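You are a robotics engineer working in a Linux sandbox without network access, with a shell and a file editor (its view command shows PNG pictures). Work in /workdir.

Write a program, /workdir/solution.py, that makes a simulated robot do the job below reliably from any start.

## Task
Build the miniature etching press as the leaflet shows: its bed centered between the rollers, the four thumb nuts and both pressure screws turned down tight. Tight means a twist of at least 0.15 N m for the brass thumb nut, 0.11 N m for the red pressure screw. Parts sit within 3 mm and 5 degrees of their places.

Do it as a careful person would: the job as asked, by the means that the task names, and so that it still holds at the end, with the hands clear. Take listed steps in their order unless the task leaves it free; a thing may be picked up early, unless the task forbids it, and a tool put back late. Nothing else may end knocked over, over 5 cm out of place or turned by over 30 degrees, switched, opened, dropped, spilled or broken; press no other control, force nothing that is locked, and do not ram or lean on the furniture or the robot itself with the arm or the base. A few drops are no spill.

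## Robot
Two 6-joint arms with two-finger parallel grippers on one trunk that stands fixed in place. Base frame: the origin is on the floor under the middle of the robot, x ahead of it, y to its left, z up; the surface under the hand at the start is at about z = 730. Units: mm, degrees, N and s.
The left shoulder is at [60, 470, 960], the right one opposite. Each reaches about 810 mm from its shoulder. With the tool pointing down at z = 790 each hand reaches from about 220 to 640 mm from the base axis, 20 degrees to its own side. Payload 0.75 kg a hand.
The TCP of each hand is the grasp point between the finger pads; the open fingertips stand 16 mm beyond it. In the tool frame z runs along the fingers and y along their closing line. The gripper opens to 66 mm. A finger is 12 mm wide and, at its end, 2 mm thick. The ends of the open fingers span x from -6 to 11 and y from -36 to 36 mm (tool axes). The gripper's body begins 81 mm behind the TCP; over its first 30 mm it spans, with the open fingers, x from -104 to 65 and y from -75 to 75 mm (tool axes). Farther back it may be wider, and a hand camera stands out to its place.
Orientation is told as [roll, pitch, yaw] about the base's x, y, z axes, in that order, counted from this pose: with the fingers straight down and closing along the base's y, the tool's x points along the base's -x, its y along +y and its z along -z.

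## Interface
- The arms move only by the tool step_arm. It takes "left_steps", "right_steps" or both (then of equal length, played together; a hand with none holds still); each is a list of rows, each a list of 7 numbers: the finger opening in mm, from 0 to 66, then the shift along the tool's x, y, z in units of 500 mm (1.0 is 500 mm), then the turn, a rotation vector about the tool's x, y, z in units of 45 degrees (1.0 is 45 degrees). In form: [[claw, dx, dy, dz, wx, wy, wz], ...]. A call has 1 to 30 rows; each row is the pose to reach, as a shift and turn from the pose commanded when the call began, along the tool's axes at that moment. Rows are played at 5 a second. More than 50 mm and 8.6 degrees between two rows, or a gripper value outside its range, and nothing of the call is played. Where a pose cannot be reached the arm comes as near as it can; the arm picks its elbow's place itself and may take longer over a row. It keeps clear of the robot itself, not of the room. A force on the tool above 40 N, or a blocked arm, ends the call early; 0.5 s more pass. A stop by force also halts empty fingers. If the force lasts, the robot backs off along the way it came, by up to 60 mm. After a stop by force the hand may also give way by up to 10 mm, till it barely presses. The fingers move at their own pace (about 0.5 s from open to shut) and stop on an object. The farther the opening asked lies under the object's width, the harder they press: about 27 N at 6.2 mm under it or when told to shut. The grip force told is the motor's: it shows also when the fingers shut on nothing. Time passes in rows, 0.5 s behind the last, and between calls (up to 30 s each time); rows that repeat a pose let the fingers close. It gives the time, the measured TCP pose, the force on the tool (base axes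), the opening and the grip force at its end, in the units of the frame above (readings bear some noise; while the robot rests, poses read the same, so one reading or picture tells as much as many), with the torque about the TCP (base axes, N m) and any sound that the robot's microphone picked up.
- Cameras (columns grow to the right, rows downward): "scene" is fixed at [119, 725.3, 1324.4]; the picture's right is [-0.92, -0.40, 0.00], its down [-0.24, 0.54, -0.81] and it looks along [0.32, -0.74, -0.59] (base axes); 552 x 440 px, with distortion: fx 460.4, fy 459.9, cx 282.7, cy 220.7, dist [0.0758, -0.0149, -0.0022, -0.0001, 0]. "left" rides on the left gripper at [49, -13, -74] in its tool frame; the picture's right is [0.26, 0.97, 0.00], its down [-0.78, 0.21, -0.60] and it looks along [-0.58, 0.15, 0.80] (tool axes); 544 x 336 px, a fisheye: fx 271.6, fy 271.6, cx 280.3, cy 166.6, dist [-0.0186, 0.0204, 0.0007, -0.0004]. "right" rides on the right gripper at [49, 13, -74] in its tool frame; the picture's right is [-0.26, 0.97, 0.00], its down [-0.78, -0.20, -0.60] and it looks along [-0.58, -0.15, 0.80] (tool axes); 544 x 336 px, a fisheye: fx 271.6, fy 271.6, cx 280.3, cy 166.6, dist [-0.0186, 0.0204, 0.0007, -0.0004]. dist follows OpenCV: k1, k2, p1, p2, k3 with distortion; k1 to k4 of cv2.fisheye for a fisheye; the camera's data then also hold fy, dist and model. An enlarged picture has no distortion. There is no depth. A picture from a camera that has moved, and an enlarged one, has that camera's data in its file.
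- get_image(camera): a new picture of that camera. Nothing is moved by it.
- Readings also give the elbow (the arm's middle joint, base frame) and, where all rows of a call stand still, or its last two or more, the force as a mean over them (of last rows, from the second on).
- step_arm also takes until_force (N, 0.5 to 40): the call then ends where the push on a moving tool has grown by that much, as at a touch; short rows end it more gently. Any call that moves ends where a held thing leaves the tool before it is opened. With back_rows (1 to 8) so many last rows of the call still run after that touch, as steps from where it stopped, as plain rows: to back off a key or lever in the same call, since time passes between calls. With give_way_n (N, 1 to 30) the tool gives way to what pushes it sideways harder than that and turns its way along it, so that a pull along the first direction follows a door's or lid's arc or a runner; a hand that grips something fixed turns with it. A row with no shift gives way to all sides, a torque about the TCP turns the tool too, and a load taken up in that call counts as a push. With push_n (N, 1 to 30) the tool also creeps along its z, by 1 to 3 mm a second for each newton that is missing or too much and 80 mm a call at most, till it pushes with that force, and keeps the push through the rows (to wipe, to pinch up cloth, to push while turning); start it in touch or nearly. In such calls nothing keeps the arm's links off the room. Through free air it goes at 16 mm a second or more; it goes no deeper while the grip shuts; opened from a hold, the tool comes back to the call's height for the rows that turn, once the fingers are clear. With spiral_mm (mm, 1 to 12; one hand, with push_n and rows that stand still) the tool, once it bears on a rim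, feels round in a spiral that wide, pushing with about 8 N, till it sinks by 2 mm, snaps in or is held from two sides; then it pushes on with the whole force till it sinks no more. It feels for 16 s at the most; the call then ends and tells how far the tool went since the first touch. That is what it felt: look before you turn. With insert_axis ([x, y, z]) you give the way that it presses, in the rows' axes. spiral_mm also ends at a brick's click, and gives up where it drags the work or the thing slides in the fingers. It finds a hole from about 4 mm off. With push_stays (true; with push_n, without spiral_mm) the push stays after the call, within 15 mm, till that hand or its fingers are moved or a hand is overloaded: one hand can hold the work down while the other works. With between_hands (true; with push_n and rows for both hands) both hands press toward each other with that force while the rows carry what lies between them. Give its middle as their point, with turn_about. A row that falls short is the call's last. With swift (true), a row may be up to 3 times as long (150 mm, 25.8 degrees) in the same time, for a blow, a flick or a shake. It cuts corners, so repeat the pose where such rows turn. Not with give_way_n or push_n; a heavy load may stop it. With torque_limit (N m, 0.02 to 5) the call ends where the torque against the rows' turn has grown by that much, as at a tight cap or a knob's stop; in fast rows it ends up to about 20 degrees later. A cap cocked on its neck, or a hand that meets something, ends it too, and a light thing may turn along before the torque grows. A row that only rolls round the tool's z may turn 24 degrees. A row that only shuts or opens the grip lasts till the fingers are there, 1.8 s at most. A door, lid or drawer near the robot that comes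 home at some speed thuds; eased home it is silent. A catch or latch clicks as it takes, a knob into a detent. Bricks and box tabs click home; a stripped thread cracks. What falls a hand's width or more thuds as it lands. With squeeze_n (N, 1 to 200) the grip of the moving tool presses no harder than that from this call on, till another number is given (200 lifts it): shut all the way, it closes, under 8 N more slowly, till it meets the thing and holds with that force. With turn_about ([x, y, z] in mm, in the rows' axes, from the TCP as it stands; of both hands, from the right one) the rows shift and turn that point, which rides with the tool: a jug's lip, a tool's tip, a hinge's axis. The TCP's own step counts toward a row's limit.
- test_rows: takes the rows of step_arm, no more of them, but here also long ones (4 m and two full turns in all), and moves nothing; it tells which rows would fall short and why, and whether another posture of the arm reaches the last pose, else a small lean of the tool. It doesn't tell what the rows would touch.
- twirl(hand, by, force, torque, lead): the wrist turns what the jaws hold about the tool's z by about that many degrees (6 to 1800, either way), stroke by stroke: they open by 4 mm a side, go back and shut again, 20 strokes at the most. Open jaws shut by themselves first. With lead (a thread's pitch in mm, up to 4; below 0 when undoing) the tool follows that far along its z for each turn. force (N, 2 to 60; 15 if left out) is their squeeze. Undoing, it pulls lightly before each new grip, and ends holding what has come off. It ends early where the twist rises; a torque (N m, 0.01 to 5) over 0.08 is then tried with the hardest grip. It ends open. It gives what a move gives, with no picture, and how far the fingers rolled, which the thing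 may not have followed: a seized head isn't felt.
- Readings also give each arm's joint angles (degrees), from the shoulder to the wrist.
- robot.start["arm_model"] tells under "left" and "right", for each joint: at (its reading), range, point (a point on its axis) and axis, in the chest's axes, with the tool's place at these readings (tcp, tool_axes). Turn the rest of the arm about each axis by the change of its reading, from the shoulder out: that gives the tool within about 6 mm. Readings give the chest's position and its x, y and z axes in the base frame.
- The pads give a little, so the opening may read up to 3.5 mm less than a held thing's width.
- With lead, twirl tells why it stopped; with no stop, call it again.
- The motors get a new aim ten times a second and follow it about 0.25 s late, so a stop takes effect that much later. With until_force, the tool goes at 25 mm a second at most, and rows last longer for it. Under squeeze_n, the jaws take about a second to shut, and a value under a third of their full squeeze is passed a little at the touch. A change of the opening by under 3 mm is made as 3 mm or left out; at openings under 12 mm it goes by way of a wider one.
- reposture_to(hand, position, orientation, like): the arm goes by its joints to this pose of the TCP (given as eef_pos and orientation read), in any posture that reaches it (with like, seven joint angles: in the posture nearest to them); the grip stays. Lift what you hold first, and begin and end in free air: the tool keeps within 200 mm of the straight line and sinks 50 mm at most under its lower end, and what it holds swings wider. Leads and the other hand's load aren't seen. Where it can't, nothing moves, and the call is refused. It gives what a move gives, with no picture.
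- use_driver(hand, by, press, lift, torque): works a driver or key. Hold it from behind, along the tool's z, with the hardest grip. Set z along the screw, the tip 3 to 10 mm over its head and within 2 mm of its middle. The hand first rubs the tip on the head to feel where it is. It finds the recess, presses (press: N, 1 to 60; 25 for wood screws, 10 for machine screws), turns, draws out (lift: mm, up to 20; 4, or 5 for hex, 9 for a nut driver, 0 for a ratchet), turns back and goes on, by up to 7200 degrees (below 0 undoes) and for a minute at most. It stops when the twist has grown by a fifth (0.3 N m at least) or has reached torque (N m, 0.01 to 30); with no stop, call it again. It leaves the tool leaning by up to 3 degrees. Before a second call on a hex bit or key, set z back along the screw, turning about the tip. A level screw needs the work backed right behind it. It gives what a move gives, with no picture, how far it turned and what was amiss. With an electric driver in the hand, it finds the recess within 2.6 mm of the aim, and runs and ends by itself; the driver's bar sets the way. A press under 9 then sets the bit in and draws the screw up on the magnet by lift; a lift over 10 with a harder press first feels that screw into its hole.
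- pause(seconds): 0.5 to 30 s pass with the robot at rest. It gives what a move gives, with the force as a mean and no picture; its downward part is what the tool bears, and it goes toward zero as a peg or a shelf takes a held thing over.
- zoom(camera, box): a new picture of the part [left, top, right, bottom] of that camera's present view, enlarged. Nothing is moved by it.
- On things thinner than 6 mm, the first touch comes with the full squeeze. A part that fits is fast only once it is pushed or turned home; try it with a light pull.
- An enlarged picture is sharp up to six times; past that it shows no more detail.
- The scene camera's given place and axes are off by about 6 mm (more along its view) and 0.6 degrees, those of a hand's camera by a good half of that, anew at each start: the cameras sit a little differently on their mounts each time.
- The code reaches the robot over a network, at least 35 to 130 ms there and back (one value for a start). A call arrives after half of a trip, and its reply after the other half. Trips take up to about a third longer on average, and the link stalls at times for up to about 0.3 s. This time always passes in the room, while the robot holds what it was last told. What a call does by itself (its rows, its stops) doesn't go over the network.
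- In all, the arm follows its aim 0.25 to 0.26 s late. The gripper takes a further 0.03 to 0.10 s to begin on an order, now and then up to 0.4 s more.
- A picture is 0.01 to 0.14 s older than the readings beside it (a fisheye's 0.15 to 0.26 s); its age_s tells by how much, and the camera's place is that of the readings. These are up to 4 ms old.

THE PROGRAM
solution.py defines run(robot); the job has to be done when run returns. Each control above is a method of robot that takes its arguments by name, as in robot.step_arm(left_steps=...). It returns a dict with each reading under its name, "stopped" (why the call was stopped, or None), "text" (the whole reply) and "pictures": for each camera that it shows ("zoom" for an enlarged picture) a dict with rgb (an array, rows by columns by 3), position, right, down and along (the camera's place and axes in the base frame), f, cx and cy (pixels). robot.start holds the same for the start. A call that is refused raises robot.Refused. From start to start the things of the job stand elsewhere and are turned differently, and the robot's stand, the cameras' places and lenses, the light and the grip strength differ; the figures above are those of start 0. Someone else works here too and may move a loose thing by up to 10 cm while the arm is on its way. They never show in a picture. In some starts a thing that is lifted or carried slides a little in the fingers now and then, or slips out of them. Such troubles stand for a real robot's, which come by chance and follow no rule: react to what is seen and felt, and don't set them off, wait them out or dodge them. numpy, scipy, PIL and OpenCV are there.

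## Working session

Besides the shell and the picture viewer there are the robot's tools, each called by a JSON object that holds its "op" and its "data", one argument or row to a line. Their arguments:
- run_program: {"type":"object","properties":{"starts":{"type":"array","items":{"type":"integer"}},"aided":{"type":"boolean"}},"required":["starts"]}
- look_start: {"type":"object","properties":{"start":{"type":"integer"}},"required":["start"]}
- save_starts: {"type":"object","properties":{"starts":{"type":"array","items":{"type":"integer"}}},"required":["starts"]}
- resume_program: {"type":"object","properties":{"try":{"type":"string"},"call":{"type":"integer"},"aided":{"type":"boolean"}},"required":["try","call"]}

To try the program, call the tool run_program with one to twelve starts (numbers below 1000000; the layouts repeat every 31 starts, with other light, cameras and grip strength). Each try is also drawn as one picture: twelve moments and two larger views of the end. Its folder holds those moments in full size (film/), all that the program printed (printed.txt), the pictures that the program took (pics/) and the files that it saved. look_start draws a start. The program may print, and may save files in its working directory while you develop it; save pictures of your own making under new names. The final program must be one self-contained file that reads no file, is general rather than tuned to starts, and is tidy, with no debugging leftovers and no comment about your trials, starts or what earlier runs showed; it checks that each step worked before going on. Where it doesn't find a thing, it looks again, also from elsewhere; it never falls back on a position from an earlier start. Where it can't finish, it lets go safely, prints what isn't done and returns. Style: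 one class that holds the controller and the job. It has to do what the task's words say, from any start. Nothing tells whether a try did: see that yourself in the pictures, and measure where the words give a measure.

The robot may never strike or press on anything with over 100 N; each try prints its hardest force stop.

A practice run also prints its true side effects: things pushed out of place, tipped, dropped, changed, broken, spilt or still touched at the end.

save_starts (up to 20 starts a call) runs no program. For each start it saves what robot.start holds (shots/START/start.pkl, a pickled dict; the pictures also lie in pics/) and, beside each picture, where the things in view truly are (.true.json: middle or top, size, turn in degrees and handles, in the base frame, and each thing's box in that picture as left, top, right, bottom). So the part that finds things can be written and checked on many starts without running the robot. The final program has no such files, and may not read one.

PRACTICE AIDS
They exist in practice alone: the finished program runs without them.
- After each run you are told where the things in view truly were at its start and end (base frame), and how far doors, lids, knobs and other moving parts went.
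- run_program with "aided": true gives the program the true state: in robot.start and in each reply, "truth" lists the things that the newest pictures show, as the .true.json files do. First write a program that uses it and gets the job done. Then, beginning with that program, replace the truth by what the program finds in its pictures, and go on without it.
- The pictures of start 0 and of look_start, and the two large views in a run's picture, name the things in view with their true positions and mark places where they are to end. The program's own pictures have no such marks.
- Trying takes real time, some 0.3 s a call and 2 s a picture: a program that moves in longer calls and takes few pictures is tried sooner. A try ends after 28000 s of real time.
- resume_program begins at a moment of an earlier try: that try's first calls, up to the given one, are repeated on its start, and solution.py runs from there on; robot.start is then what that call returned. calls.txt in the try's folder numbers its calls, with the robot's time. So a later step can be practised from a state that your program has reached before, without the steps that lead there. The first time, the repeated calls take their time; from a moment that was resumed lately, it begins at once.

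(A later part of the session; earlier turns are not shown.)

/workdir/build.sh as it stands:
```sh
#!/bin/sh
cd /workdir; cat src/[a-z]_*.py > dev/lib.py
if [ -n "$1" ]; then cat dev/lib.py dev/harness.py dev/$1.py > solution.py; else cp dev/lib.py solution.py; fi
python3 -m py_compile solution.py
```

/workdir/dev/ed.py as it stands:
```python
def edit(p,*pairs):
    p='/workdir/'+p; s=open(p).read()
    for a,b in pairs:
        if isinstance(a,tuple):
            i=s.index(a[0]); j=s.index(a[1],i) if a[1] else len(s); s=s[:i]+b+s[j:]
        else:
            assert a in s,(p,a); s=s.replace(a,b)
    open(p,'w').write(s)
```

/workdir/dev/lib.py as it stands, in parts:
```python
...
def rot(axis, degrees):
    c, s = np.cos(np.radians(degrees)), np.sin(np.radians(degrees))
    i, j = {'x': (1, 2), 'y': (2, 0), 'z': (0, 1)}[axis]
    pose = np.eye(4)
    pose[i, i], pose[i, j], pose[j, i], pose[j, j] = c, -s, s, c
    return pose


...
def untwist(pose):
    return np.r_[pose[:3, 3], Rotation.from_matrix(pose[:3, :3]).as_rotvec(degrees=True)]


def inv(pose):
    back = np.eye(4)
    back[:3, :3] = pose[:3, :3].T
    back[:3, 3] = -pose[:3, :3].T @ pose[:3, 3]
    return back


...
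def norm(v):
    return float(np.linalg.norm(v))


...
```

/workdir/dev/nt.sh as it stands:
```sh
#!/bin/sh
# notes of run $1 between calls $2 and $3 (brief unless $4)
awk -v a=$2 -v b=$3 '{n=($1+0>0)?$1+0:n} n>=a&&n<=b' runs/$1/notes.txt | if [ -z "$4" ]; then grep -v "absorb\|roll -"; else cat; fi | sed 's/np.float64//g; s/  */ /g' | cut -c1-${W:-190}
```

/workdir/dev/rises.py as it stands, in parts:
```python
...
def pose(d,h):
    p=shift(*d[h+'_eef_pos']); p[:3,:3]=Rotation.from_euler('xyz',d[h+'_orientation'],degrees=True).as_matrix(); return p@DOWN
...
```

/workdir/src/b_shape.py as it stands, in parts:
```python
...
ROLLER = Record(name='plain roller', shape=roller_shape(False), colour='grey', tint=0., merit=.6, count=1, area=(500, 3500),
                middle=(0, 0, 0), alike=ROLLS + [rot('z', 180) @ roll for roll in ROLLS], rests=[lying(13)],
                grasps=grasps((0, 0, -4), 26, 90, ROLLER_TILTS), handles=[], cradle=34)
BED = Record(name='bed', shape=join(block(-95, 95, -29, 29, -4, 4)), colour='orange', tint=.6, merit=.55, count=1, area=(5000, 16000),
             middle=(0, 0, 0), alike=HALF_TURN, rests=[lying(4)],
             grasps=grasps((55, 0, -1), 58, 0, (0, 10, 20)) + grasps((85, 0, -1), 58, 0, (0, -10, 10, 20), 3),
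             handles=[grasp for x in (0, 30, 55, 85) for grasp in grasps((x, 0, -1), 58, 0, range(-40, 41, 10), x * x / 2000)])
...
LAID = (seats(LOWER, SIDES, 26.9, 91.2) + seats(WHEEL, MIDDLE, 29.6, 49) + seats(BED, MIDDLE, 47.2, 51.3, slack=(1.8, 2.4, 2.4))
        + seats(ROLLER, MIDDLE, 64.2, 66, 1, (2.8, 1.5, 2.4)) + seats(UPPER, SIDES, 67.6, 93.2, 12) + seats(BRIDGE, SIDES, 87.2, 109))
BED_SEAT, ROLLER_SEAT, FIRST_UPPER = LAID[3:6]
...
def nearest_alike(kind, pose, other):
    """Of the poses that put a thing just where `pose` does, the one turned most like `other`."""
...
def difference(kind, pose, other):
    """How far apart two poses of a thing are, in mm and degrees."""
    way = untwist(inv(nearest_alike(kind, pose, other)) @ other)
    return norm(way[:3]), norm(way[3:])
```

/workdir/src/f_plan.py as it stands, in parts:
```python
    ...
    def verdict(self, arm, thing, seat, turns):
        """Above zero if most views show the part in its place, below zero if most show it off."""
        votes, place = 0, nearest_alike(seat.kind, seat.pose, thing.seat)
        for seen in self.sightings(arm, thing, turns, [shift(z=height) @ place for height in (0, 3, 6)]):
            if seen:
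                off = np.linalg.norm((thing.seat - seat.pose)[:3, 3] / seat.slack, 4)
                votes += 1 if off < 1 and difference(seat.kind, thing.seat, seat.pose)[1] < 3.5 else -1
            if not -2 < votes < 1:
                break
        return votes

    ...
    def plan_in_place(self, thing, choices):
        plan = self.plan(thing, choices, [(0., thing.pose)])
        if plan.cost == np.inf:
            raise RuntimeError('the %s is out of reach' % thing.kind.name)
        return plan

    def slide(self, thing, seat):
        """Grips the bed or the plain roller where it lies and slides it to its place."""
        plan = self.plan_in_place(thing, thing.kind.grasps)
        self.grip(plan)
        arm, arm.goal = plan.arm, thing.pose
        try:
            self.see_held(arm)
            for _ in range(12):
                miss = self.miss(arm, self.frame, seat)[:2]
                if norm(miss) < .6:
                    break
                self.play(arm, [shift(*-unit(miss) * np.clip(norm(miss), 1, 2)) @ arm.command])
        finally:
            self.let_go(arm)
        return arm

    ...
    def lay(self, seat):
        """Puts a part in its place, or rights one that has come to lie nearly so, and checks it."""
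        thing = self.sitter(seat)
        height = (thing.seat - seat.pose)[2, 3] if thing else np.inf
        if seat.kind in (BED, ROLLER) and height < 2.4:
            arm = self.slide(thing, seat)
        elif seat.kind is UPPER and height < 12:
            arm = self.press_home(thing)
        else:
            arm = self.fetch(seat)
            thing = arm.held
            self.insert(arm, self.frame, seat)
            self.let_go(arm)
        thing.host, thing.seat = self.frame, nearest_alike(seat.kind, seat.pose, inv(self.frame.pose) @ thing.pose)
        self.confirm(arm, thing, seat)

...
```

```bash
cd /workdir; W=170 dev/nt.sh 041_start0 410 775 | grep -v " id \|see frame\|hop err\|see upper\|see bridge\|rise\|held"
```

```text
410 -- take left upper bearing [468.38 237.83 741. ] cost 1.3 tilt 10 t 517.4
423 sink 8.8 short -1.2 moved [ 0.43 -0.31 -10.07] F [-4.0, 3.4, 3.6]
426 -- insert left upper bearing [ 0. -42. 67.6] t 537.1
441 sink 5.6 short -1.4 moved [ 0.1 -0.46 -6.98] F [2.8, -5.0, 1.2]
444 sink 9.2 short -0.7 moved [ 0.17 -0.17 -9.8 ] F [-0.2, 3.3, 1.4]
444 inserted [ 0.01 -0.28 8.91 0.25 0.16 0.19]
448 let go upper bearing [ 0. -0.1 1. ] [ 0.3 -0.7 -0.2] [-0.1 0.4 0.5] [ 0.3 0.6 41. ]
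450 see_seated True s0.86 upper bearing [ -0.77 -41.99 68.02] tilt 1.1
450 seated 1 upper bearing [-0.77 0.01 0.42] 1.3 TRUE [ 0.1 -42.1 66. ]
450 ==== MARK lay upper bearing t 566.5
457 see_seated True s0.85 plain roller [-1.88 -0.9 60.81] tilt 0.9
461 see_seated True s0.87 plain roller [-1.99 -0.65 63.09] tilt 0.1
461 seated -2 plain roller [-1.99 -0.65 -1.11] 2.9 TRUE [-2. 0.1 63. ]
461 -- slide plain roller [-1.99 -0.65 -1.11]
467 see_seated True s0.81 plain roller [-2.23 -0.37 63.86] tilt 0.2
471 see_seated True s0.86 plain roller [-2.47 -0.13 64.63] tilt 0.7
474 see_seated True s0.90 plain roller [-2.5 0.14 65.07] tilt 1.5
476 sink 20.5 short -0.3 moved [ -1.09 0.25 -20.84] F [0.0, 1.6, 2.0]
494 let go plain roller [ 0.1 0. -0.1] [ 0.5 -2.2 -0.1] [-0.5 1.3 0.1] [ 0.4 0.6 40.9]
496 see_seated True s0.87 plain roller [-0.82 -0.69 64.17] tilt 1.7
496 seated 1 plain roller [-0.82 -0.69 -0.03] 2.3 TRUE [-1.1 -0.9 63. ]
496 ==== MARK recheck plain roller t 611.0
496 -- take left upper bearing [553.57 240.68 741. ] cost 0.0 tilt 0 t 611.0
507 sink 7.3 short -0.7 moved [ 0.91 -0.53 -7.97] F [-2.7, 1.6, 2.9]
510 -- insert left upper bearing [ 0. 42. 67.6] t 628.2
521 sink 7.1 short 3.7 moved [ 0.79 -0.53 -3.45] F [1.7, -1.6, 9.8]
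527 sink 7.3 short -0.2 moved [ 0.33 0.17 -7.45] F [1.4, -0.4, 2.7]
530 sink 11.2 short 0.5 moved [ 0.12 0.1 -10.71] F [2.1, -2.4, 2.9]
530 inserted [ 0.16 0.5 9.34 -0.35 -0.61 -0.2 ]
534 let go upper bearing [ 0.1 -0.1 -0.2] [-0.6 0.2 -0.1] [ 0.4 -1.3 0.2] [ 0. 0.2 40.3]
536 see_seated True s0.85 upper bearing [ 0.06 41.9 72.67] tilt 0.4
541 see_seated True s0.86 upper bearing [ 0.08 41.97 71.55] tilt 2.2
541 seated -2 upper bearing [ 0.08 -0.03 3.95] 2.2 TRUE [-1.1 42.2 70. ]
541 !!!! FAILED RuntimeError("the upper bearing isn't down in its place") t 663.4 ['lay', 'confirm']
543 -- press upper bearing [ 0.08 41.97 71.55]
550 sink 18.0 short 8.6 moved [ 0.93 -0.92 -9.44] F [-0.5, 0.8, 20.0]
554 see_seated True s0.87 upper bearing [-0.39 41.61 68.06] tilt 1.4
554 seated 1 upper bearing [-0.39 -0.39 0.46] 1.5 TRUE [-1.1 42.2 66. ]
554 ==== MARK lay upper bearing t 681.1
554 -- take left bridge [511.68 378.21 735. ] cost 1.4 tilt 10 t 681.1
567 sink 13.0 short -0.5 moved [ 0.2 0.2 -13.51] F [-6.5, 1.9, 2.5]
570 -- insert left bridge [ 0. -42. 87.2] t 702.6
580 sink 6.9 short 0.5 moved [-0.14 0.23 -6.4 ] F [1.0, -2.6, 1.3]
582 sink 18.4 short 0.3 moved [ -0.02 -0.14 -18.06] F [1.1, -2.8, 1.8]
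582 inserted [-0.02 0.05 0.29 0.2 -0.07 0.23]
586 let go bridge [ 0. -0.5 0.5] [ 0.3 -0.4 -0.1] [-0.2 0.4 0. ] [ 0.2 0.6 39.9]
588 see_seated True s0.93 bridge [ -0.56 -42.72 87.1 ] tilt 0.2
588 seated 1 bridge [-0.56 -0.72 -0.1 ] 0.5 TRUE [ -0.9 -42. 87. ]
588 ==== MARK lay bridge t 723.6
588 -- take left bridge [368.77 378.43 735. ] cost 0.0 tilt 0 t 723.6
596 sink 13.4 short -0.0 moved [ -0.56 0.92 -13.38] F [-3.5, 2.9, 3.5]
599 -- insert left bridge [ 0. 42. 87.2] t 737.6
609 sink 6.6 short -0.2 moved [ 0.45 -0.48 -6.88] F [1.4, -1.5, 2.2]
611 sink 17.6 short 0.6 moved [ -0.56 0.75 -17. ] F [1.1, -2.0, 2.8]
611 inserted [-0.15 0.38 0.57 0.15 -0.07 0.05]
615 let go bridge [-0.2 -0.4 -0.2] [ 0.9 -1.5 0.1] [-1.2 1.7 -0.2] [ 0.2 0.7 41.4]
617 see_seated True s0.90 bridge [-1.28 41.99 87.15] tilt 0.4
617 seated 1 bridge [-1.28 -0.01 -0.05] 0.7 TRUE [-2.1 42.2 87. ]
617 ==== MARK lay bridge t 758.1
624 see_seated True s0.93 bed [-0.38 -0.34 47.28] tilt 0.3
628 see_seated True s0.89 bed [-0.19 -0.41 46.85] tilt 0.7
628 seated -2 bed [-4.19 -0.41 -0.35] 0.7 TRUE [ 0. 0. 46.]
628 -- slide bed [-4.19 -0.41 -0.35]
632 see_seated True s0.98 bed [-0.05 -0.34 47.14] tilt 0.5
636 see_seated True s0.94 bed [ 0.29 -0.22 46.84] tilt 0.4
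639 see_seated True s0.94 bed [ 0.04 -0.27 46.6 ] tilt 0.4
640 sink 9.6 short 0.4 moved [ 0.37 0.65 -9.18] F [-0.4, 1.4, 2.9]
658 let go bed [-0.3 -0.4 -0.1] [-0.1 0. 0. ] [0. 0. 0.] [-0.1 0.4 40.6]
660 see_seated True s0.97 bed [ 3.56 0.42 46.41] tilt 0.4
660 seated 1 bed [-0.44 0.42 -0.79] 0.6 TRUE [ 4.1 0.7 46. ]
660 ==== MARK recheck bed t 797.2
665 see_seated True s0.95 bed [ 3.83 0.03 47.62] tilt 0.5
669 see_seated True s0.92 bed [ 3.86 0.25 47.59] tilt 0.6
669 seated -2 bed [3.86 0.25 0.39] 0.7 TRUE [ 4.1 0.7 46. ]
669 -- slide bed [3.86 0.25 0.39]
673 see_seated True s0.97 bed [ 4.56 0.1 47.85] tilt 0.4
677 see_seated True s0.96 bed [ 4.07 0.19 47.06] tilt 0.2
680 see_seated True s0.96 bed [ 4.06 0.09 46.97] tilt 0.2
681 sink 9.5 short -0.2 moved [ 0.1 0.01 -9.72] F [0.8, 1.7, 2.6]
699 let go bed [-0.1 0.5 -0.1] [0.6 0.4 0. ] [ 0.7 -0.3 -0.1] [-0.5 -0.3 40. ]
701 see_seated True s0.97 bed [-0.29 -0.18 46.75] tilt 0.4
701 seated 1 bed [-0.29 -0.18 -0.45] 0.5 TRUE [-1. 0.1 46. ]
701 ==== MARK recheck bed t 835.5
```

```bash
cd /workdir; python3 - <<'E'
exec(open('dev/ed.py').read())
edit('src/b_shape.py',("(2.8, 1.5, 2.4)","(3, 1.5, 7)"))
edit('src/f_plan.py',
 ('''                off = np.linalg.norm((thing.seat - seat.pose)[:3, 3] / seat.slack, 4)
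                votes += 1 if off < 1 and difference(seat.kind, thing.seat, seat.pose)[1] < 3.5 else -1
''','''                votes += 1 if is_home(thing.seat, seat) else -1
'''),
 ("if seat.kind in (BED, ROLLER) and height < 2.4:","if seat.kind in (BED, ROLLER) and height < seat.slack[2]:"),
 ('''        """Grips the bed or the plain roller where it lies and slides it to its place."""
        plan = self.plan_in_place(thing, thing.kind.grasps)
''','''        """Grips the bed or the plain roller where it lies, square to the frame, and slides it to its place."""
        plan = self.plan_in_place(thing, thing.kind.grasps)
        plan.tool = rot('z', untwist(inv(thing.seat) @ nearest_alike(seat.kind, seat.pose, thing.seat))[5]) @ plan.tool
'''))
open('src/b_shape.py','a').write('''

def is_home(pose, seat):
    """Whether a part with this pose in the frame's axes is in its place; the plain roller has to be so at both ends."""
    off = np.abs((pose - seat.pose)[:3, 3])
    if seat.kind is ROLLER:
        off[0] += 42 * abs(pose[0, 1])
    return np.linalg.norm(off / seat.slack, 4) < 1 and difference(seat.kind, pose, seat.pose)[1] < 3.5
''')
E
./build.sh full
```

```text
(no output)
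```

{"op": "run_program", "data": {
  "starts": [31,33,34,35,37,38,39,40,41,42,43,44],
  "aided": true
}}

```text
start 31: the program ran to its end; ended at 1626 s after 1099 calls; force stops 0; side effects: none; picture: runs/042_start31/film.png
truly, at the start (base frame, mm): handwheel roller middle [567.0, -182.0, 755.0], turned -78.0 degrees; miniature press bed middle [525.0, 153.0, 734.0], turned -96.0 degrees; plain steel roller middle [631.0, -158.0, 755.0], turned -78.0 degrees; brass lower bearing middle [387.0, -50.0, 739.0], turned -52.0 degrees; black upper bearing middle [461.0, 235.0, 741.0], turned 49.0 degrees; press bridge middle [509.0, 373.0, 736.0], turned 41.0 degrees; brass lower bearing middle [623.0, 229.0, 739.0], turned 142.0 degrees; black upper bearing middle [547.0, 237.0, 741.0], turned -111.0 degrees; press bridge middle [367.0, 377.0, 736.0], turned -75.0 degrees; brass thumb nut middle [458.0, -87.0, 737.0], turned -87.0 degrees; brass thumb nut middle [347.0, -114.0, 737.0], turned -63.0 degrees; red pressure screw middle [482.0, -220.0, 758.0], turned -107.0 degrees; brass thumb nut middle [387.0, -219.0, 737.0], turned -67.0 degrees; brass thumb nut middle [333.0, -214.0, 737.0], turned -107.0 degrees; red pressure screw middle [467.0, -270.0, 758.0], turned -107.0 degrees; miniature press frame middle [515.0, 30.0, 782.0], turned -90.0 degrees
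truly, at the end (base frame, mm): handwheel roller middle [320.0, -29.0, 759.0], turned -83.0 degrees; miniature press bed middle [319.0, -20.0, 776.0], turned -83.0 degrees; plain steel roller middle [318.0, -20.0, 793.0], turned -83.0 degrees; brass lower bearing middle [324.0, -61.0, 756.0], turned -83.0 degrees; black upper bearing middle [313.0, 21.0, 796.0], turned 97.0 degrees; press bridge middle [322.0, -61.0, 817.0], turned 97.0 degrees; brass lower bearing middle [314.0, 22.0, 756.0], turned 97.0 degrees; press bridge middle [314.0, 22.0, 817.0], turned -83.0 degrees; brass thumb nut middle [343.0, 25.0, 828.0], turned 123.0 degrees; brass thumb nut middle [283.0, 18.0, 827.0], turned 159.0 degrees; red pressure screw middle [313.0, 22.0, 830.0], turned 137.0 degrees; brass thumb nut middle [353.0, -58.0, 828.0], turned 21.0 degrees; screw block middle [476.0, -244.0, 741.0], turned -107.0 degrees

start 33: the program ran to its end; ended at 1513 s after 1013 calls; force stops 0; side effects: none; picture: runs/042_start33/film.png
truly, at the start (base frame, mm): handwheel roller middle [479.0, -267.0, 755.0], turned -80.0 degrees; miniature press bed middle [483.0, 118.0, 734.0], turned -97.0 degrees; plain steel roller middle [544.0, -244.0, 755.0], turned -80.0 degrees; brass lower bearing middle [427.0, 201.0, 739.0], turned 143.0 degrees; black upper bearing middle [582.0, 249.0, 741.0], turned -118.0 degrees; press bridge middle [310.0, -46.0, 736.0], turned -52.0 degrees; brass lower bearing middle [308.0, 102.0, 739.0], turned -155.0 degrees; black upper bearing middle [637.0, 230.0, 741.0], turned 53.0 degrees; press bridge middle [511.0, 324.0, 736.0], turned 50.0 degrees; brass thumb nut middle [321.0, -177.0, 737.0], turned -97.0 degrees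; brass thumb nut middle [346.0, -254.0, 737.0], turned -89.0 degrees; red pressure screw middle [521.0, -380.0, 758.0], turned -82.0 degrees; brass thumb nut middle [346.0, -307.0, 737.0], turned -69.0 degrees; brass thumb nut middle [272.0, -365.0, 737.0], turned 101.0 degrees; red pressure screw middle [528.0, -432.0, 758.0], turned -82.0 degrees; roller rest middle [510.0, -249.0, 743.0], turned -80.0 degrees
truly, at the end (base frame, mm): handwheel roller middle [304.0, -31.0, 760.0], turned -95.0 degrees; miniature press bed middle [305.0, -23.0, 777.0], turned -95.0 degrees; plain steel roller middle [305.0, -22.0, 794.0], turned -95.0 degrees; brass lower bearing middle [309.0, 20.0, 757.0], turned 85.0 degrees; black upper bearing middle [301.0, -64.0, 797.0], turned -95.0 degrees; press bridge middle [301.0, -64.0, 818.0], turned -95.0 degrees; brass lower bearing middle [301.0, -64.0, 757.0], turned -95.0 degrees; black upper bearing middle [308.0, 19.0, 797.0], turned 85.0 degrees; press bridge middle [307.0, 20.0, 818.0], turned 85.0 degrees; brass thumb nut middle [338.0, 17.0, 829.0], turned 67.0 degrees; brass thumb nut middle [278.0, 22.0, 829.0], turned -177.0 degrees; red pressure screw middle [307.0, 20.0, 831.0], turned 168.0 degrees; brass thumb nut middle [271.0, -62.0, 829.0], turned -48.0 degrees; brass thumb nut middle [331.0, -67.0, 829.0], turned 173.0 degrees; red pressure screw middle [301.0, -64.0, 831.0], turned 2.0 degrees; screw block middle [525.0, -406.0, 741.0], turned -83.0 degrees

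start 34: the program ran to its end; ended at 1599 s after 1101 calls; force stops 0; side effects: none; picture: runs/042_start34/film.png
truly, at the start (base frame, mm): handwheel roller middle [587.0, -328.0, 755.0], turned -85.0 degrees; miniature press bed middle [570.0, 10.0, 734.0], turned -83.0 degrees; plain steel roller middle [654.0, -312.0, 755.0], turned -85.0 degrees; brass lower bearing middle [425.0, 84.0, 739.0], turned 142.0 degrees; black upper bearing middle [363.0, 18.0, 741.0], turned -45.0 degrees; press bridge middle [406.0, 170.0, 736.0], turned 113.0 degrees; brass lower bearing middle [339.0, 243.0, 739.0], turned 71.0 degrees; black upper bearing middle [486.0, 189.0, 741.0], turned -148.0 degrees; press bridge middle [627.0, 130.0, 736.0], turned 7.0 degrees; brass thumb nut middle [492.0, -292.0, 737.0], turned -121.0 degrees; brass thumb nut middle [518.0, -334.0, 737.0], turned -106.0 degrees; red pressure screw middle [492.0, -431.0, 758.0], turned -99.0 degrees; brass thumb nut middle [368.0, -335.0, 737.0], turned -69.0 degrees; brass thumb nut middle [378.0, -430.0, 737.0], turned -61.0 degrees; red pressure screw middle [483.0, -482.0, 758.0], turned -99.0 degrees; screw block middle [488.0, -456.0, 741.0], turned -99.0 degrees
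truly, at the end (base frame, mm): handwheel roller middle [332.0, -25.0, 759.0], turned -90.0 degrees; miniature press bed middle [332.0, -14.0, 776.0], turned -90.0 degrees; plain steel roller middle [332.0, -14.0, 793.0], turned -90.0 degrees; brass lower bearing middle [332.0, -57.0, 756.0], turned -90.0 degrees; black upper bearing middle [332.0, 27.0, 796.0], turned 90.0 degrees; press bridge middle [331.0, -57.0, 817.0], turned 90.0 degrees; brass lower bearing middle [333.0, 27.0, 756.0], turned 90.0 degrees; black upper bearing middle [332.0, -57.0, 796.0], turned -91.0 degrees; press bridge middle [332.0, 27.0, 817.0], turned -90.0 degrees; brass thumb nut middle [362.0, 27.0, 828.0], turned 63.0 degrees; brass thumb nut middle [302.0, 28.0, 827.0], turned -179.0 degrees; red pressure screw middle [332.0, 27.0, 830.0], turned 165.0 degrees; brass thumb nut middle [301.0, -56.0, 827.0], turned -34.0 degrees; brass thumb nut middle [361.0, -57.0, 828.0], turned 51.0 degrees; red pressure screw middle [331.0, -57.0, 830.0], turned -9.0 degrees; screw block middle [488.0, -456.0, 741.0], turned -99.0 degrees
503 once more: the upper bearing isn't down in its place
722 once more: the thumb nut is not where it was
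788 once more: the thumb nut is not where it was

start 35: the program ran to its end; ended at 1766 s after 1138 calls; force stops 0; side effects: none; picture: runs/042_start35/film.png
truly, at the start (base frame, mm): handwheel roller middle [406.0, -129.0, 755.0], turned -123.0 degrees; miniature press bed middle [385.0, 214.0, 734.0], turned -59.0 degrees; plain steel roller middle [469.0, -157.0, 755.0], turned -123.0 degrees; brass lower bearing middle [368.0, 325.0, 739.0], turned -176.0 degrees; black upper bearing middle [525.0, 357.0, 741.0], turned 113.0 degrees; press bridge middle [229.0, 309.0, 736.0], turned 101.0 degrees; brass lower bearing middle [563.0, 248.0, 739.0], turned 159.0 degrees; black upper bearing middle [268.0, 374.0, 741.0], turned 120.0 degrees; press bridge middle [562.0, 87.0, 736.0], turned -3.0 degrees; brass thumb nut middle [227.0, -67.0, 737.0], turned -114.0 degrees; brass thumb nut middle [312.0, -106.0, 737.0], turned 97.0 degrees; red pressure screw middle [458.0, -303.0, 758.0], turned -118.0 degrees; brass thumb nut middle [258.0, -143.0, 737.0], turned -107.0 degrees; brass thumb nut middle [209.0, -239.0, 737.0], turned -91.0 degrees; red pressure screw middle [433.0, -349.0, 758.0], turned -118.0 degrees; miniature press frame middle [415.0, 30.0, 782.0], turned -90.0 degrees
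truly, at the end (base frame, mm): handwheel roller middle [296.0, -22.0, 760.0], turned -84.0 degrees; miniature press bed middle [294.0, -12.0, 777.0], turned 96.0 degrees; plain steel roller middle [295.0, -10.0, 794.0], turned -84.0 degrees; brass lower bearing middle [291.0, 31.0, 757.0], turned -84.0 degrees; black upper bearing middle [299.0, -53.0, 797.0], turned -85.0 degrees; press bridge middle [298.0, -53.0, 818.0], turned -84.0 degrees; black upper bearing middle [290.0, 31.0, 797.0], turned 96.0 degrees; press bridge middle [291.0, 30.0, 818.0], turned -84.0 degrees; brass thumb nut middle [329.0, -50.0, 829.0], turned -174.0 degrees; brass thumb nut middle [320.0, 34.0, 829.0], turned -149.0 degrees; red pressure screw middle [291.0, 30.0, 831.0], turned 141.0 degrees; brass thumb nut middle [260.0, 28.0, 829.0], turned 161.0 degrees; brass thumb nut middle [269.0, -56.0, 829.0], turned 144.0 degrees; red pressure screw middle [298.0, -53.0, 831.0], turned -38.0 degrees; screw block middle [446.0, -325.0, 741.0], turned -118.0 degrees; roller rest middle [441.0, -137.0, 743.0], turned -123.0 degrees
124 once more: a pose was out of reach
668 once more: there is no room for the fingers
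873 once more: there is no room for the fingers

start 37: the program ran to its end; ended at 1923 s after 1430 calls; force stops 0; side effects: none; picture: runs/042_start37/film.png
truly, at the start (base frame, mm): handwheel roller middle [499.0, -160.0, 755.0], turned -73.0 degrees; miniature press bed middle [516.0, 176.0, 734.0], turned -87.0 degrees; plain steel roller middle [562.0, -131.0, 755.0], turned -73.0 degrees; brass lower bearing middle [341.0, 293.0, 739.0], turned -61.0 degrees; black upper bearing middle [412.0, 298.0, 741.0], turned -156.0 degrees; press bridge middle [311.0, 165.0, 736.0], turned 37.0 degrees; brass lower bearing middle [643.0, 247.0, 739.0], turned 33.0 degrees; black upper bearing middle [486.0, 252.0, 741.0], turned 166.0 degrees; press bridge middle [580.0, 302.0, 736.0], turned 28.0 degrees; brass thumb nut middle [315.0, -29.0, 737.0], turned -109.0 degrees; brass thumb nut middle [387.0, -121.0, 737.0], turned -62.0 degrees; red pressure screw middle [480.0, -271.0, 758.0], turned -83.0 degrees; brass thumb nut middle [325.0, -183.0, 737.0], turned -81.0 degrees; brass thumb nut middle [411.0, -297.0, 737.0], turned -70.0 degrees; red pressure screw middle [487.0, -323.0, 758.0], turned -83.0 degrees; roller rest middle [528.0, -139.0, 743.0], turned -73.0 degrees
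truly, at the end (base frame, mm): handwheel roller middle [308.0, -23.0, 759.0], turned -85.0 degrees; miniature press bed middle [307.0, -14.0, 776.0], turned -85.0 degrees; plain steel roller middle [307.0, -15.0, 792.0], turned -85.0 degrees; brass lower bearing middle [312.0, -55.0, 756.0], turned 95.0 degrees; black upper bearing middle [303.0, 28.0, 796.0], turned -85.0 degrees; press bridge middle [311.0, -55.0, 817.0], turned 95.0 degrees; brass lower bearing middle [304.0, 28.0, 756.0], turned 95.0 degrees; black upper bearing middle [311.0, -56.0, 796.0], turned 95.0 degrees; press bridge middle [303.0, 28.0, 817.0], turned 95.0 degrees; brass thumb nut middle [340.0, -52.0, 828.0], turned -53.0 degrees; brass thumb nut middle [333.0, 31.0, 828.0], turned 81.0 degrees; red pressure screw middle [303.0, 28.0, 830.0], turned 163.0 degrees; brass thumb nut middle [273.0, 26.0, 827.0], turned 171.0 degrees; brass thumb nut middle [281.0, -58.0, 827.0], turned -48.0 degrees; red pressure screw middle [311.0, -55.0, 830.0], turned -6.0 degrees; screw block middle [484.0, -297.0, 741.0], turned -84.0 degrees
433 once more: the plain roller isn't down in its place
476 once more: the plain roller isn't down in its place
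519 once more: the plain roller isn't down in its place
567 once more: the plain roller isn't down in its place
696 once more: the plain roller isn't down in its place
746 once more: the plain roller isn't down in its place

start 38: the program ran to its end; ended at 1741 s after 1161 calls; force stops 0; side effects: none; picture: runs/042_start38/film.png
truly, at the start (base frame, mm): handwheel roller middle [572.0, -225.0, 755.0], turned -90.0 degrees; miniature press bed middle [525.0, 167.0, 734.0], turned -93.0 degrees; plain steel roller middle [640.0, -215.0, 755.0], turned -90.0 degrees; brass lower bearing middle [595.0, 275.0, 739.0], turned 38.0 degrees; black upper bearing middle [680.0, 246.0, 741.0], turned -134.0 degrees; press bridge middle [334.0, 172.0, 736.0], turned -29.0 degrees; brass lower bearing middle [426.0, 87.0, 739.0], turned 95.0 degrees; black upper bearing middle [708.0, 188.0, 741.0], turned 70.0 degrees; press bridge middle [521.0, 353.0, 736.0], turned -176.0 degrees; brass thumb nut middle [483.0, -180.0, 737.0], turned -81.0 degrees; brass thumb nut middle [338.0, -112.0, 737.0], turned -81.0 degrees; red pressure screw middle [492.0, -306.0, 758.0], turned -88.0 degrees; brass thumb nut middle [440.0, -123.0, 737.0], turned -51.0 degrees; brass thumb nut middle [418.0, -242.0, 737.0], turned -157.0 degrees; red pressure screw middle [494.0, -358.0, 758.0], turned -88.0 degrees; screw block middle [493.0, -332.0, 741.0], turned -88.0 degrees
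truly, at the end (base frame, mm): handwheel roller middle [313.0, -32.0, 759.0], turned -88.0 degrees; miniature press bed middle [312.0, -22.0, 776.0], turned -88.0 degrees; plain steel roller middle [312.0, -21.0, 792.0], turned -88.0 degrees; brass lower bearing middle [311.0, 20.0, 756.0], turned 92.0 degrees; black upper bearing middle [313.0, -64.0, 796.0], turned -88.0 degrees; press bridge middle [314.0, -63.0, 817.0], turned -87.0 degrees; brass lower bearing middle [314.0, -64.0, 756.0], turned 92.0 degrees; black upper bearing middle [310.0, 20.0, 796.0], turned -88.0 degrees; press bridge middle [310.0, 20.0, 817.0], turned -88.0 degrees; brass thumb nut middle [280.0, 19.0, 827.0], turned -161.0 degrees; brass thumb nut middle [283.0, -65.0, 827.0], turned -82.0 degrees; red pressure screw middle [310.0, 20.0, 830.0], turned 168.0 degrees; brass thumb nut middle [340.0, 22.0, 828.0], turned 100.0 degrees; brass thumb nut middle [343.0, -62.0, 828.0], turned -78.0 degrees; red pressure screw middle [313.0, -63.0, 830.0], turned -6.0 degrees; screw block middle [493.0, -332.0, 741.0], turned -88.0 degrees
614 once more: the thumb nut is not where it was
708 once more: the thumb nut is not where it was

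start 39: the program ran to its end; ended at 1749 s after 1145 calls; force stops 0; side effects: none; picture: runs/042_start39/film.png
truly, at the start (base frame, mm): handwheel roller middle [524.0, -133.0, 755.0], turned -88.0 degrees; miniature press bed middle [466.0, 239.0, 734.0], turned -93.0 degrees; plain steel roller middle [591.0, -120.0, 755.0], turned -88.0 degrees; brass lower bearing middle [617.0, 170.0, 739.0], turned 59.0 degrees; black upper bearing middle [533.0, -29.0, 741.0], turned -113.0 degrees; press bridge middle [318.0, 46.0, 736.0], turned 176.0 degrees; brass lower bearing middle [324.0, 129.0, 739.0], turned -28.0 degrees; black upper bearing middle [324.0, 269.0, 741.0], turned -85.0 degrees; press bridge middle [426.0, 364.0, 736.0], turned -91.0 degrees; brass thumb nut middle [436.0, -44.0, 737.0], turned -107.0 degrees; brass thumb nut middle [301.0, -67.0, 737.0], turned -100.0 degrees; red pressure screw middle [467.0, -263.0, 758.0], turned -60.0 degrees; brass thumb nut middle [448.0, -142.0, 737.0], turned -78.0 degrees; brass thumb nut middle [392.0, -210.0, 737.0], turned -102.0 degrees; red pressure screw middle [493.0, -308.0, 758.0], turned -60.0 degrees; miniature press frame middle [465.0, 80.0, 782.0], turned -90.0 degrees
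truly, at the end (base frame, mm): handwheel roller middle [309.0, -17.0, 760.0], turned -83.0 degrees; miniature press bed middle [308.0, -8.0, 777.0], turned -82.0 degrees; plain steel roller middle [308.0, -8.0, 794.0], turned -83.0 degrees; brass lower bearing middle [303.0, 34.0, 757.0], turned 97.0 degrees; black upper bearing middle [302.0, 34.0, 797.0], turned 97.0 degrees; press bridge middle [302.0, 33.0, 818.0], turned -83.0 degrees; brass lower bearing middle [313.0, -49.0, 757.0], turned 97.0 degrees; black upper bearing middle [313.0, -50.0, 797.0], turned 97.0 degrees; press bridge middle [313.0, -50.0, 818.0], turned -83.0 degrees; brass thumb nut middle [332.0, 37.0, 829.0], turned 63.0 degrees; brass thumb nut middle [273.0, 30.0, 829.0], turned -69.0 degrees; red pressure screw middle [302.0, 33.0, 831.0], turned -177.0 degrees; brass thumb nut middle [283.0, -53.0, 829.0], turned -70.0 degrees; brass thumb nut middle [343.0, -46.0, 829.0], turned -28.0 degrees; red pressure screw middle [313.0, -50.0, 831.0], turned 20.0 degrees; screw block middle [481.0, -285.0, 741.0], turned -60.0 degrees
213 STOP step_arm stopped in row 4 (right hand): the held thing left the tool; the commanded pose is now the measured one
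213 once more: stopped in row 4 (right hand): the held thing left the tool; the commanded pose is now the measured one

start 40: the program ran to its end; ended at 1749 s after 1206 calls; force stops 0; side effects: none; picture: runs/042_start40/film.png
truly, at the start (base frame, mm): handwheel roller middle [575.0, -199.0, 755.0], turned -95.0 degrees; miniature press bed middle [503.0, 173.0, 734.0], turned -84.0 degrees; plain steel roller middle [644.0, -195.0, 755.0], turned -95.0 degrees; brass lower bearing middle [482.0, -65.0, 739.0], turned -39.0 degrees; black upper bearing middle [355.0, 284.0, 741.0], turned 112.0 degrees; press bridge middle [354.0, 102.0, 736.0], turned -171.0 degrees; brass lower bearing middle [510.0, 390.0, 739.0], turned -86.0 degrees; black upper bearing middle [675.0, 348.0, 741.0], turned 135.0 degrees; press bridge middle [564.0, 312.0, 736.0], turned -85.0 degrees; brass thumb nut middle [320.0, -57.0, 737.0], turned -110.0 degrees; brass thumb nut middle [444.0, -134.0, 737.0], turned -75.0 degrees; red pressure screw middle [508.0, -169.0, 739.0], turned 11.0 degrees; brass thumb nut middle [397.0, -149.0, 737.0], turned -108.0 degrees; brass thumb nut middle [386.0, -283.0, 737.0], turned -63.0 degrees; red pressure screw middle [497.0, -254.0, 758.0], turned -101.0 degrees; screw block middle [502.0, -229.0, 741.0], turned -101.0 degrees
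truly, at the end (base frame, mm): handwheel roller middle [318.0, -26.0, 759.0], turned -84.0 degrees; miniature press bed middle [317.0, -17.0, 776.0], turned -84.0 degrees; plain steel roller middle [317.0, -16.0, 793.0], turned -84.0 degrees; brass lower bearing middle [321.0, -57.0, 756.0], turned -84.0 degrees; black upper bearing middle [321.0, -58.0, 796.0], turned -84.0 degrees; press bridge middle [313.0, 26.0, 817.0], turned -84.0 degrees; brass lower bearing middle [313.0, 26.0, 756.0], turned -84.0 degrees; black upper bearing middle [313.0, 25.0, 796.0], turned 96.0 degrees; press bridge middle [321.0, -58.0, 817.0], turned -85.0 degrees; brass thumb nut middle [350.0, -55.0, 828.0], turned -63.0 degrees; brass thumb nut middle [342.0, 29.0, 828.0], turned 96.0 degrees; red pressure screw middle [508.0, -169.0, 739.0], turned 11.0 degrees; brass thumb nut middle [282.0, 23.0, 827.0], turned 163.0 degrees; brass thumb nut middle [291.0, -61.0, 827.0], turned -39.0 degrees; red pressure screw middle [320.0, -58.0, 830.0], turned -27.0 degrees; screw block middle [503.0, -228.0, 741.0], turned -100.0 degrees
439 once more: no bed can be taken
1106 once more: the pressure screw is out of reach
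1108 once more: the pressure screw is out of reach
1115 once more: the pressure screw is out of reach
1117 once more: the pressure screw is out of reach
1150 once more: the pressure screw is out of reach
1157 once more: the pressure screw is out of reach
1159 once more: the pressure screw is out of reach
1193 once more: the pressure screw is out of reach
1200 once more: the pressure screw is out of reach
Stopped: the pressure screw is out of reach. Not done: turn down a pressure screw.

start 41: the program ran to its end; ended at 1781 s after 1416 calls; force stops 8, the hardest at 47 N; side effects: ep nut10 is still touched; picture: runs/042_start41/film.png
truly, at the start (base frame, mm): handwheel roller middle [500.0, -240.0, 755.0], turned -99.0 degrees; miniature press bed middle [507.0, 84.0, 734.0], turned -81.0 degrees; plain steel roller middle [569.0, -241.0, 755.0], turned -99.0 degrees; brass lower bearing middle [309.0, -88.0, 739.0], turned -121.0 degrees; black upper bearing middle [661.0, 258.0, 741.0], turned 45.0 degrees; press bridge middle [328.0, 42.0, 736.0], turned -149.0 degrees; brass lower bearing middle [397.0, 311.0, 739.0], turned 174.0 degrees; black upper bearing middle [350.0, 117.0, 741.0], turned 113.0 degrees; press bridge middle [572.0, 222.0, 736.0], turned -87.0 degrees; brass thumb nut middle [417.0, -241.0, 737.0], turned -23.0 degrees; brass thumb nut middle [303.0, -169.0, 737.0], turned -81.0 degrees; red pressure screw middle [428.0, -370.0, 758.0], turned -71.0 degrees; brass thumb nut middle [299.0, -272.0, 737.0], turned -106.0 degrees; brass thumb nut middle [349.0, -250.0, 737.0], turned -114.0 degrees; red pressure screw middle [445.0, -419.0, 758.0], turned -71.0 degrees; screw block middle [437.0, -394.0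, 741.0], turned -71.0 degrees
truly, at the end (base frame, mm): handwheel roller middle [279.0, -36.0, 759.0], turned -94.0 degrees; miniature press bed middle [278.0, -27.0, 776.0], turned -93.0 degrees; plain steel roller middle [279.0, -26.0, 793.0], turned -93.0 degrees; brass lower bearing middle [277.0, -68.0, 756.0], turned -93.0 degrees; black upper bearing middle [281.0, 15.0, 796.0], turned 87.0 degrees; press bridge middle [281.0, 15.0, 817.0], turned -94.0 degrees; brass lower bearing middle [282.0, 15.0, 756.0], turned -94.0 degrees; black upper bearing middle [276.0, -69.0, 796.0], turned -93.0 degrees; press bridge middle [276.0, -69.0, 817.0], turned -93.0 degrees; brass thumb nut middle [251.0, 17.0, 827.0], turned -64.0 degrees; brass thumb nut middle [311.0, 14.0, 828.0], turned 81.0 degrees; red pressure screw middle [428.0, -370.0, 758.0], turned -71.0 degrees; brass thumb nut middle [329.0, -452.0, 949.0], turned -143.0 degrees; brass thumb nut middle [306.0, -70.0, 834.0], turned 125.0 degrees; red pressure screw middle [445.0, -419.0, 758.0], turned -71.0 degrees; miniature press frame middle [279.0, -26.0, 781.0], turned -93.0 degrees
now the measured one
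1328 once more: stopped in row 5 (right hand): the force on the tool passed its limit at 46 N (the readings are from after the stop); the commanded pose is now the measured one
1339 STOP step_arm stopped in row 5 (right hand): the force on the tool passed its limit at 44 N (the readings are from after the stop); the commanded pose is now the measured one
1339 once more: stopped in row 5 (right hand): the force on the tool passed its limit at 44 N (the readings are from after the stop); the commanded pose is now the measured one
1360 STOP step_arm stopped in row 5 (right hand): the force on the tool passed its limit at 47 N (the readings are from after the stop); the commanded pose is now the measured one
1360 once more: stopped in row 5 (right hand): the force on the tool passed its limit at 47 N (the readings are from after the stop); the commanded pose is now the measured one
1376 STOP step_arm stopped in row 5 (right hand): the force on the tool passed its limit at 47 N (the readings are from after the stop); the commanded pose is now the measured one
1376 once more: stopped in row 5 (right hand): the force on the tool passed its limit at 47 N (the readings are from after the stop); the commanded pose is now the measured one
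1387 STOP step_arm stopped in row 5 (right hand): the force on the tool passed its limit at 45 N (the readings are from after the stop); the commanded pose is now the measured one
1387 once more: stopped in row 5 (right hand): the force on the tool passed its limit at 45 N (the readings are from after the stop); the commanded pose is now the measured one
1405 STOP step_arm stopped in row 5 (right hand): the force on the tool passed its limit at 46 N (the readings are from after the stop); the commanded pose is now the measured one
1405 once more: stopped in row 5 (right hand): the force on the tool passed its limit at 46 N (the readings are from after the stop); the commanded pose is now the measured one
Stopped: stopped in row 5 (right hand): the force on the tool passed its limit at 46 N (the readings are from after the stop); the commanded pose is now the measured one. Not done: turn down a thumb nut; turn down a thumb nut; turn down a pressure screw; turn down a pressure screw.
1409 once more: there is no place to put the thumb nut
1410 once more: there is no place to put the thumb nut
1416 once more: there is no place to put the thumb nut
The right hand is not clear: there is no place to put the thumb nut.

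start 42: the program ran to its end; ended at 1531 s after 1085 calls; force stops 6, the hardest at 46 N; side effects: none; picture: runs/042_start42/film.png
truly, at the start (base frame, mm): handwheel roller middle [486.0, -211.0, 755.0], turned -65.0 degrees; miniature press bed middle [441.0, 117.0, 734.0], turned -77.0 degrees; plain steel roller middle [544.0, -173.0, 755.0], turned -65.0 degrees; brass lower bearing middle [519.0, 220.0, 739.0], turned -112.0 degrees; black upper bearing middle [349.0, -10.0, 741.0], turned 155.0 degrees; press bridge middle [520.0, 429.0, 736.0], turned 176.0 degrees; brass lower bearing middle [603.0, 187.0, 739.0], turned 153.0 degrees; black upper bearing middle [381.0, -66.0, 741.0], turned -31.0 degrees; press bridge middle [334.0, 307.0, 736.0], turned 28.0 degrees; brass thumb nut middle [401.0, -157.0, 737.0], turned -71.0 degrees; brass thumb nut middle [331.0, -118.0, 737.0], turned -99.0 degrees; red pressure screw middle [502.0, -352.0, 758.0], turned -118.0 degrees; brass thumb nut middle [314.0, -201.0, 737.0], turned -64.0 degrees; brass thumb nut middle [417.0, -314.0, 737.0], turned -74.0 degrees; red pressure screw middle [477.0, -398.0, 758.0], turned -118.0 degrees; roller rest middle [511.0, -186.0, 743.0], turned -65.0 degrees
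truly, at the end (base frame, mm): handwheel roller middle [294.0, 94.0, 759.0], turned -46.0 degrees; miniature press bed middle [287.0, 101.0, 776.0], turned -46.0 degrees; plain steel roller middle [284.0, 101.0, 792.0], turned -46.0 degrees; brass lower bearing middle [317.0, 70.0, 758.0], turned -46.0 degrees; black upper bearing middle [255.0, 130.0, 793.0], turned 134.0 degrees; press bridge middle [253.0, 130.0, 814.0], turned -47.0 degrees; black upper bearing middle [313.0, 70.0, 799.0], turned -46.0 degrees; press bridge middle [312.0, 70.0, 820.0], turned 136.0 degrees; brass thumb nut middle [231.0, 109.0, 827.0], turned -109.0 degrees; brass thumb nut middle [274.0, 151.0, 827.0], turned 54.0 degrees; red pressure screw middle [502.0, -352.0, 758.0], turned -118.0 degrees; brass thumb nut middle [179.0, -61.0, 56.0], turned -82.0 degrees; brass thumb nut middle [417.0, -314.0, 737.0], turned -74.0 degrees; red pressure screw middle [477.0, -398.0, 758.0], turned -118.0 degrees; screw block middle [489.0, -375.0, 741.0], turned -118.0 degrees; roller rest middle [510.0, -187.0, 743.0], turned -65.0 degrees
; the commanded pose is now the measured one
850 once more: stopped in row 5 (right hand): the force on the tool passed its limit at 45 N (the readings are from after the stop); the commanded pose is now the measured one
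887 STOP step_arm stopped in row 15 (right hand): the force on the tool passed its limit at 44 N (the readings are from after the stop); the commanded pose is now the measured one
887 once more: stopped in row 15 (right hand): the force on the tool passed its limit at 44 N (the readings are from after the stop); the commanded pose is now the measured one
911 STOP step_arm stopped in row 15 (right hand): the force on the tool passed its limit at 43 N (the readings are from after the stop); the commanded pose is now the measured one
911 once more: stopped in row 15 (right hand): the force on the tool passed its limit at 43 N (the readings are from after the stop); the commanded pose is now the measured one
943 STOP step_arm stopped in row 15 (right hand): the force on the tool passed its limit at 40 N (the readings are from after the stop); the commanded pose is now the measured one
943 once more: stopped in row 15 (right hand): the force on the tool passed its limit at 40 N (the readings are from after the stop); the commanded pose is now the measured one
988 STOP step_arm stopped in row 5 (right hand): the force on the tool passed its limit at 46 N (the readings are from after the stop); the commanded pose is now the measured one
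988 once more: stopped in row 5 (right hand): the force on the tool passed its limit at 46 N (the readings are from after the stop); the commanded pose is now the measured one
1031 STOP step_arm stopped in row 15 (right hand): the force on the tool passed its limit at 40 N (the readings are from after the stop); the commanded pose is now the measured one
1031 once more: stopped in row 15 (right hand): the force on the tool passed its limit at 40 N (the readings are from after the stop); the commanded pose is now the measured one
1070 STOP step_arm stopped in row 12 (right hand): the arm was blocked (hand on something outside); the commanded pose is now the measured one
1070 once more: stopped in row 12 (right hand): the arm was blocked (hand on something outside); the commanded pose is now the measured one
1079 once more: the frame can't be found
Stopped: the frame can't be found. Not done: turn down a thumb nut; turn down a thumb nut; turn down a thumb nut; turn down a pressure screw; turn down a pressure screw.

start 43: the program ran to its end; ended at 1567 s after 1050 calls; force stops 0; side effects: none; picture: runs/042_start43/film.png
truly, at the start (base frame, mm): handwheel roller middle [445.0, -213.0, 755.0], turned -106.0 degrees; miniature press bed middle [440.0, 131.0, 734.0], turned 79.0 degrees; plain steel roller middle [513.0, -222.0, 755.0], turned -106.0 degrees; brass lower bearing middle [238.0, -39.0, 739.0], turned 57.0 degrees; black upper bearing middle [526.0, 234.0, 741.0], turned 110.0 degrees; press bridge middle [655.0, 303.0, 736.0], turned 73.0 degrees; brass lower bearing middle [271.0, 84.0, 739.0], turned -20.0 degrees; black upper bearing middle [450.0, 285.0, 741.0], turned 51.0 degrees; press bridge middle [316.0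, 212.0, 736.0], turned 86.0 degrees; brass thumb nut middle [284.0, -121.0, 737.0], turned -82.0 degrees; brass thumb nut middle [219.0, -87.0, 737.0], turned 15.0 degrees; red pressure screw middle [451.0, -373.0, 758.0], turned -75.0 degrees; brass thumb nut middle [371.0, -185.0, 737.0], turned -57.0 degrees; brass thumb nut middle [314.0, -246.0, 737.0], turned 39.0 degrees; red pressure screw middle [464.0, -424.0, 758.0], turned -75.0 degrees; miniature press frame middle [415.0, -20.0, 782.0], turned -90.0 degrees
truly, at the end (base frame, mm): handwheel roller middle [279.0, -29.0, 760.0], turned -95.0 degrees; miniature press bed middle [279.0, -20.0, 777.0], turned -95.0 degrees; plain steel roller middle [279.0, -19.0, 794.0], turned -95.0 degrees; black upper bearing middle [275.0, -61.0, 797.0], turned 85.0 degrees; press bridge middle [284.0, 23.0, 818.0], turned 85.0 degrees; brass lower bearing middle [283.0, 23.0, 757.0], turned 85.0 degrees; black upper bearing middle [283.0, 22.0, 797.0], turned 85.0 degrees; press bridge middle [275.0, -60.0, 818.0], turned 85.0 degrees; brass thumb nut middle [313.0, 20.0, 829.0], turned 49.0 degrees; brass thumb nut middle [305.0, -64.0, 829.0], turned -57.0 degrees; red pressure screw middle [284.0, 23.0, 831.0], turned -173.0 degrees; brass thumb nut middle [253.0, 26.0, 829.0], turned -168.0 degrees; brass thumb nut middle [245.0, -58.0, 829.0], turned 39.0 degrees; red pressure screw middle [275.0, -60.0, 831.0], turned 3.0 degrees; screw block middle [458.0, -399.0, 741.0], turned -75.0 degrees; roller rest middle [481.0, -211.0, 743.0], turned -106.0 degrees
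94 once more: there is no room for the fingers
127 once more: there is no room for the fingers
196 once more: a pose was out of reach
228 once more: the lower bearing is not where it was

start 44: the program ran to its end; ended at 1951 s after 1264 calls; force stops 0; side effects: none; picture: runs/042_start44/film.png
truly, at the start (base frame, mm): handwheel roller middle [459.0, -204.0, 755.0], turned -81.0 degrees; miniature press bed middle [440.0, 115.0, 734.0], turned -90.0 degrees; plain steel roller middle [525.0, -183.0, 755.0], turned -81.0 degrees; brass lower bearing middle [374.0, 266.0, 739.0], turned 42.0 degrees; black upper bearing middle [447.0, 375.0, 741.0], turned 12.0 degrees; press bridge middle [323.0, 229.0, 736.0], turned 12.0 degrees; brass lower bearing middle [546.0, -9.0, 739.0], turned -133.0 degrees; black upper bearing middle [554.0, 221.0, 741.0], turned 172.0 degrees; press bridge middle [270.0, 90.0, 736.0], turned 87.0 degrees; brass thumb nut middle [224.0, -71.0, 737.0], turned -78.0 degrees; brass thumb nut middle [305.0, -124.0, 737.0], turned -121.0 degrees; red pressure screw middle [475.0, -340.0, 758.0], turned -53.0 degrees; brass thumb nut middle [236.0, -123.0, 737.0], turned -121.0 degrees; brass thumb nut middle [366.0, -371.0, 737.0], turned -116.0 degrees; red pressure screw middle [506.0, -382.0, 758.0], turned -53.0 degrees; miniature press frame middle [415.0, -20.0, 782.0], turned -90.0 degrees
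truly, at the end (base frame, mm): handwheel roller middle [282.0, -29.0, 760.0], turned -94.0 degrees; miniature press bed middle [283.0, -18.0, 777.0], turned 86.0 degrees; plain steel roller middle [283.0, -18.0, 794.0], turned -94.0 degrees; brass lower bearing middle [280.0, -61.0, 757.0], turned 86.0 degrees; black upper bearing middle [286.0, 23.0, 797.0], turned 86.0 degrees; press bridge middle [280.0, -61.0, 818.0], turned 86.0 degrees; brass lower bearing middle [286.0, 23.0, 757.0], turned 86.0 degrees; black upper bearing middle [280.0, -61.0, 797.0], turned -94.0 degrees; press bridge middle [286.0, 23.0, 818.0], turned -94.0 degrees; brass thumb nut middle [310.0, -63.0, 829.0], turned -148.0 degrees; brass thumb nut middle [316.0, 21.0, 829.0], turned 8.0 degrees; red pressure screw middle [286.0, 23.0, 831.0], turned -159.0 degrees; brass thumb nut middle [256.0, 25.0, 829.0], turned -23.0 degrees; brass thumb nut middle [250.0, -58.0, 829.0], turned -94.0 degrees; red pressure screw middle [280.0, -61.0, 831.0], turned 16.0 degrees; screw block middle [490.0, -360.0, 741.0], turned -53.0 degrees
1075 once more: the pressure screw isn't down in its place
1190 once more: the pressure screw doesn't go in
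```

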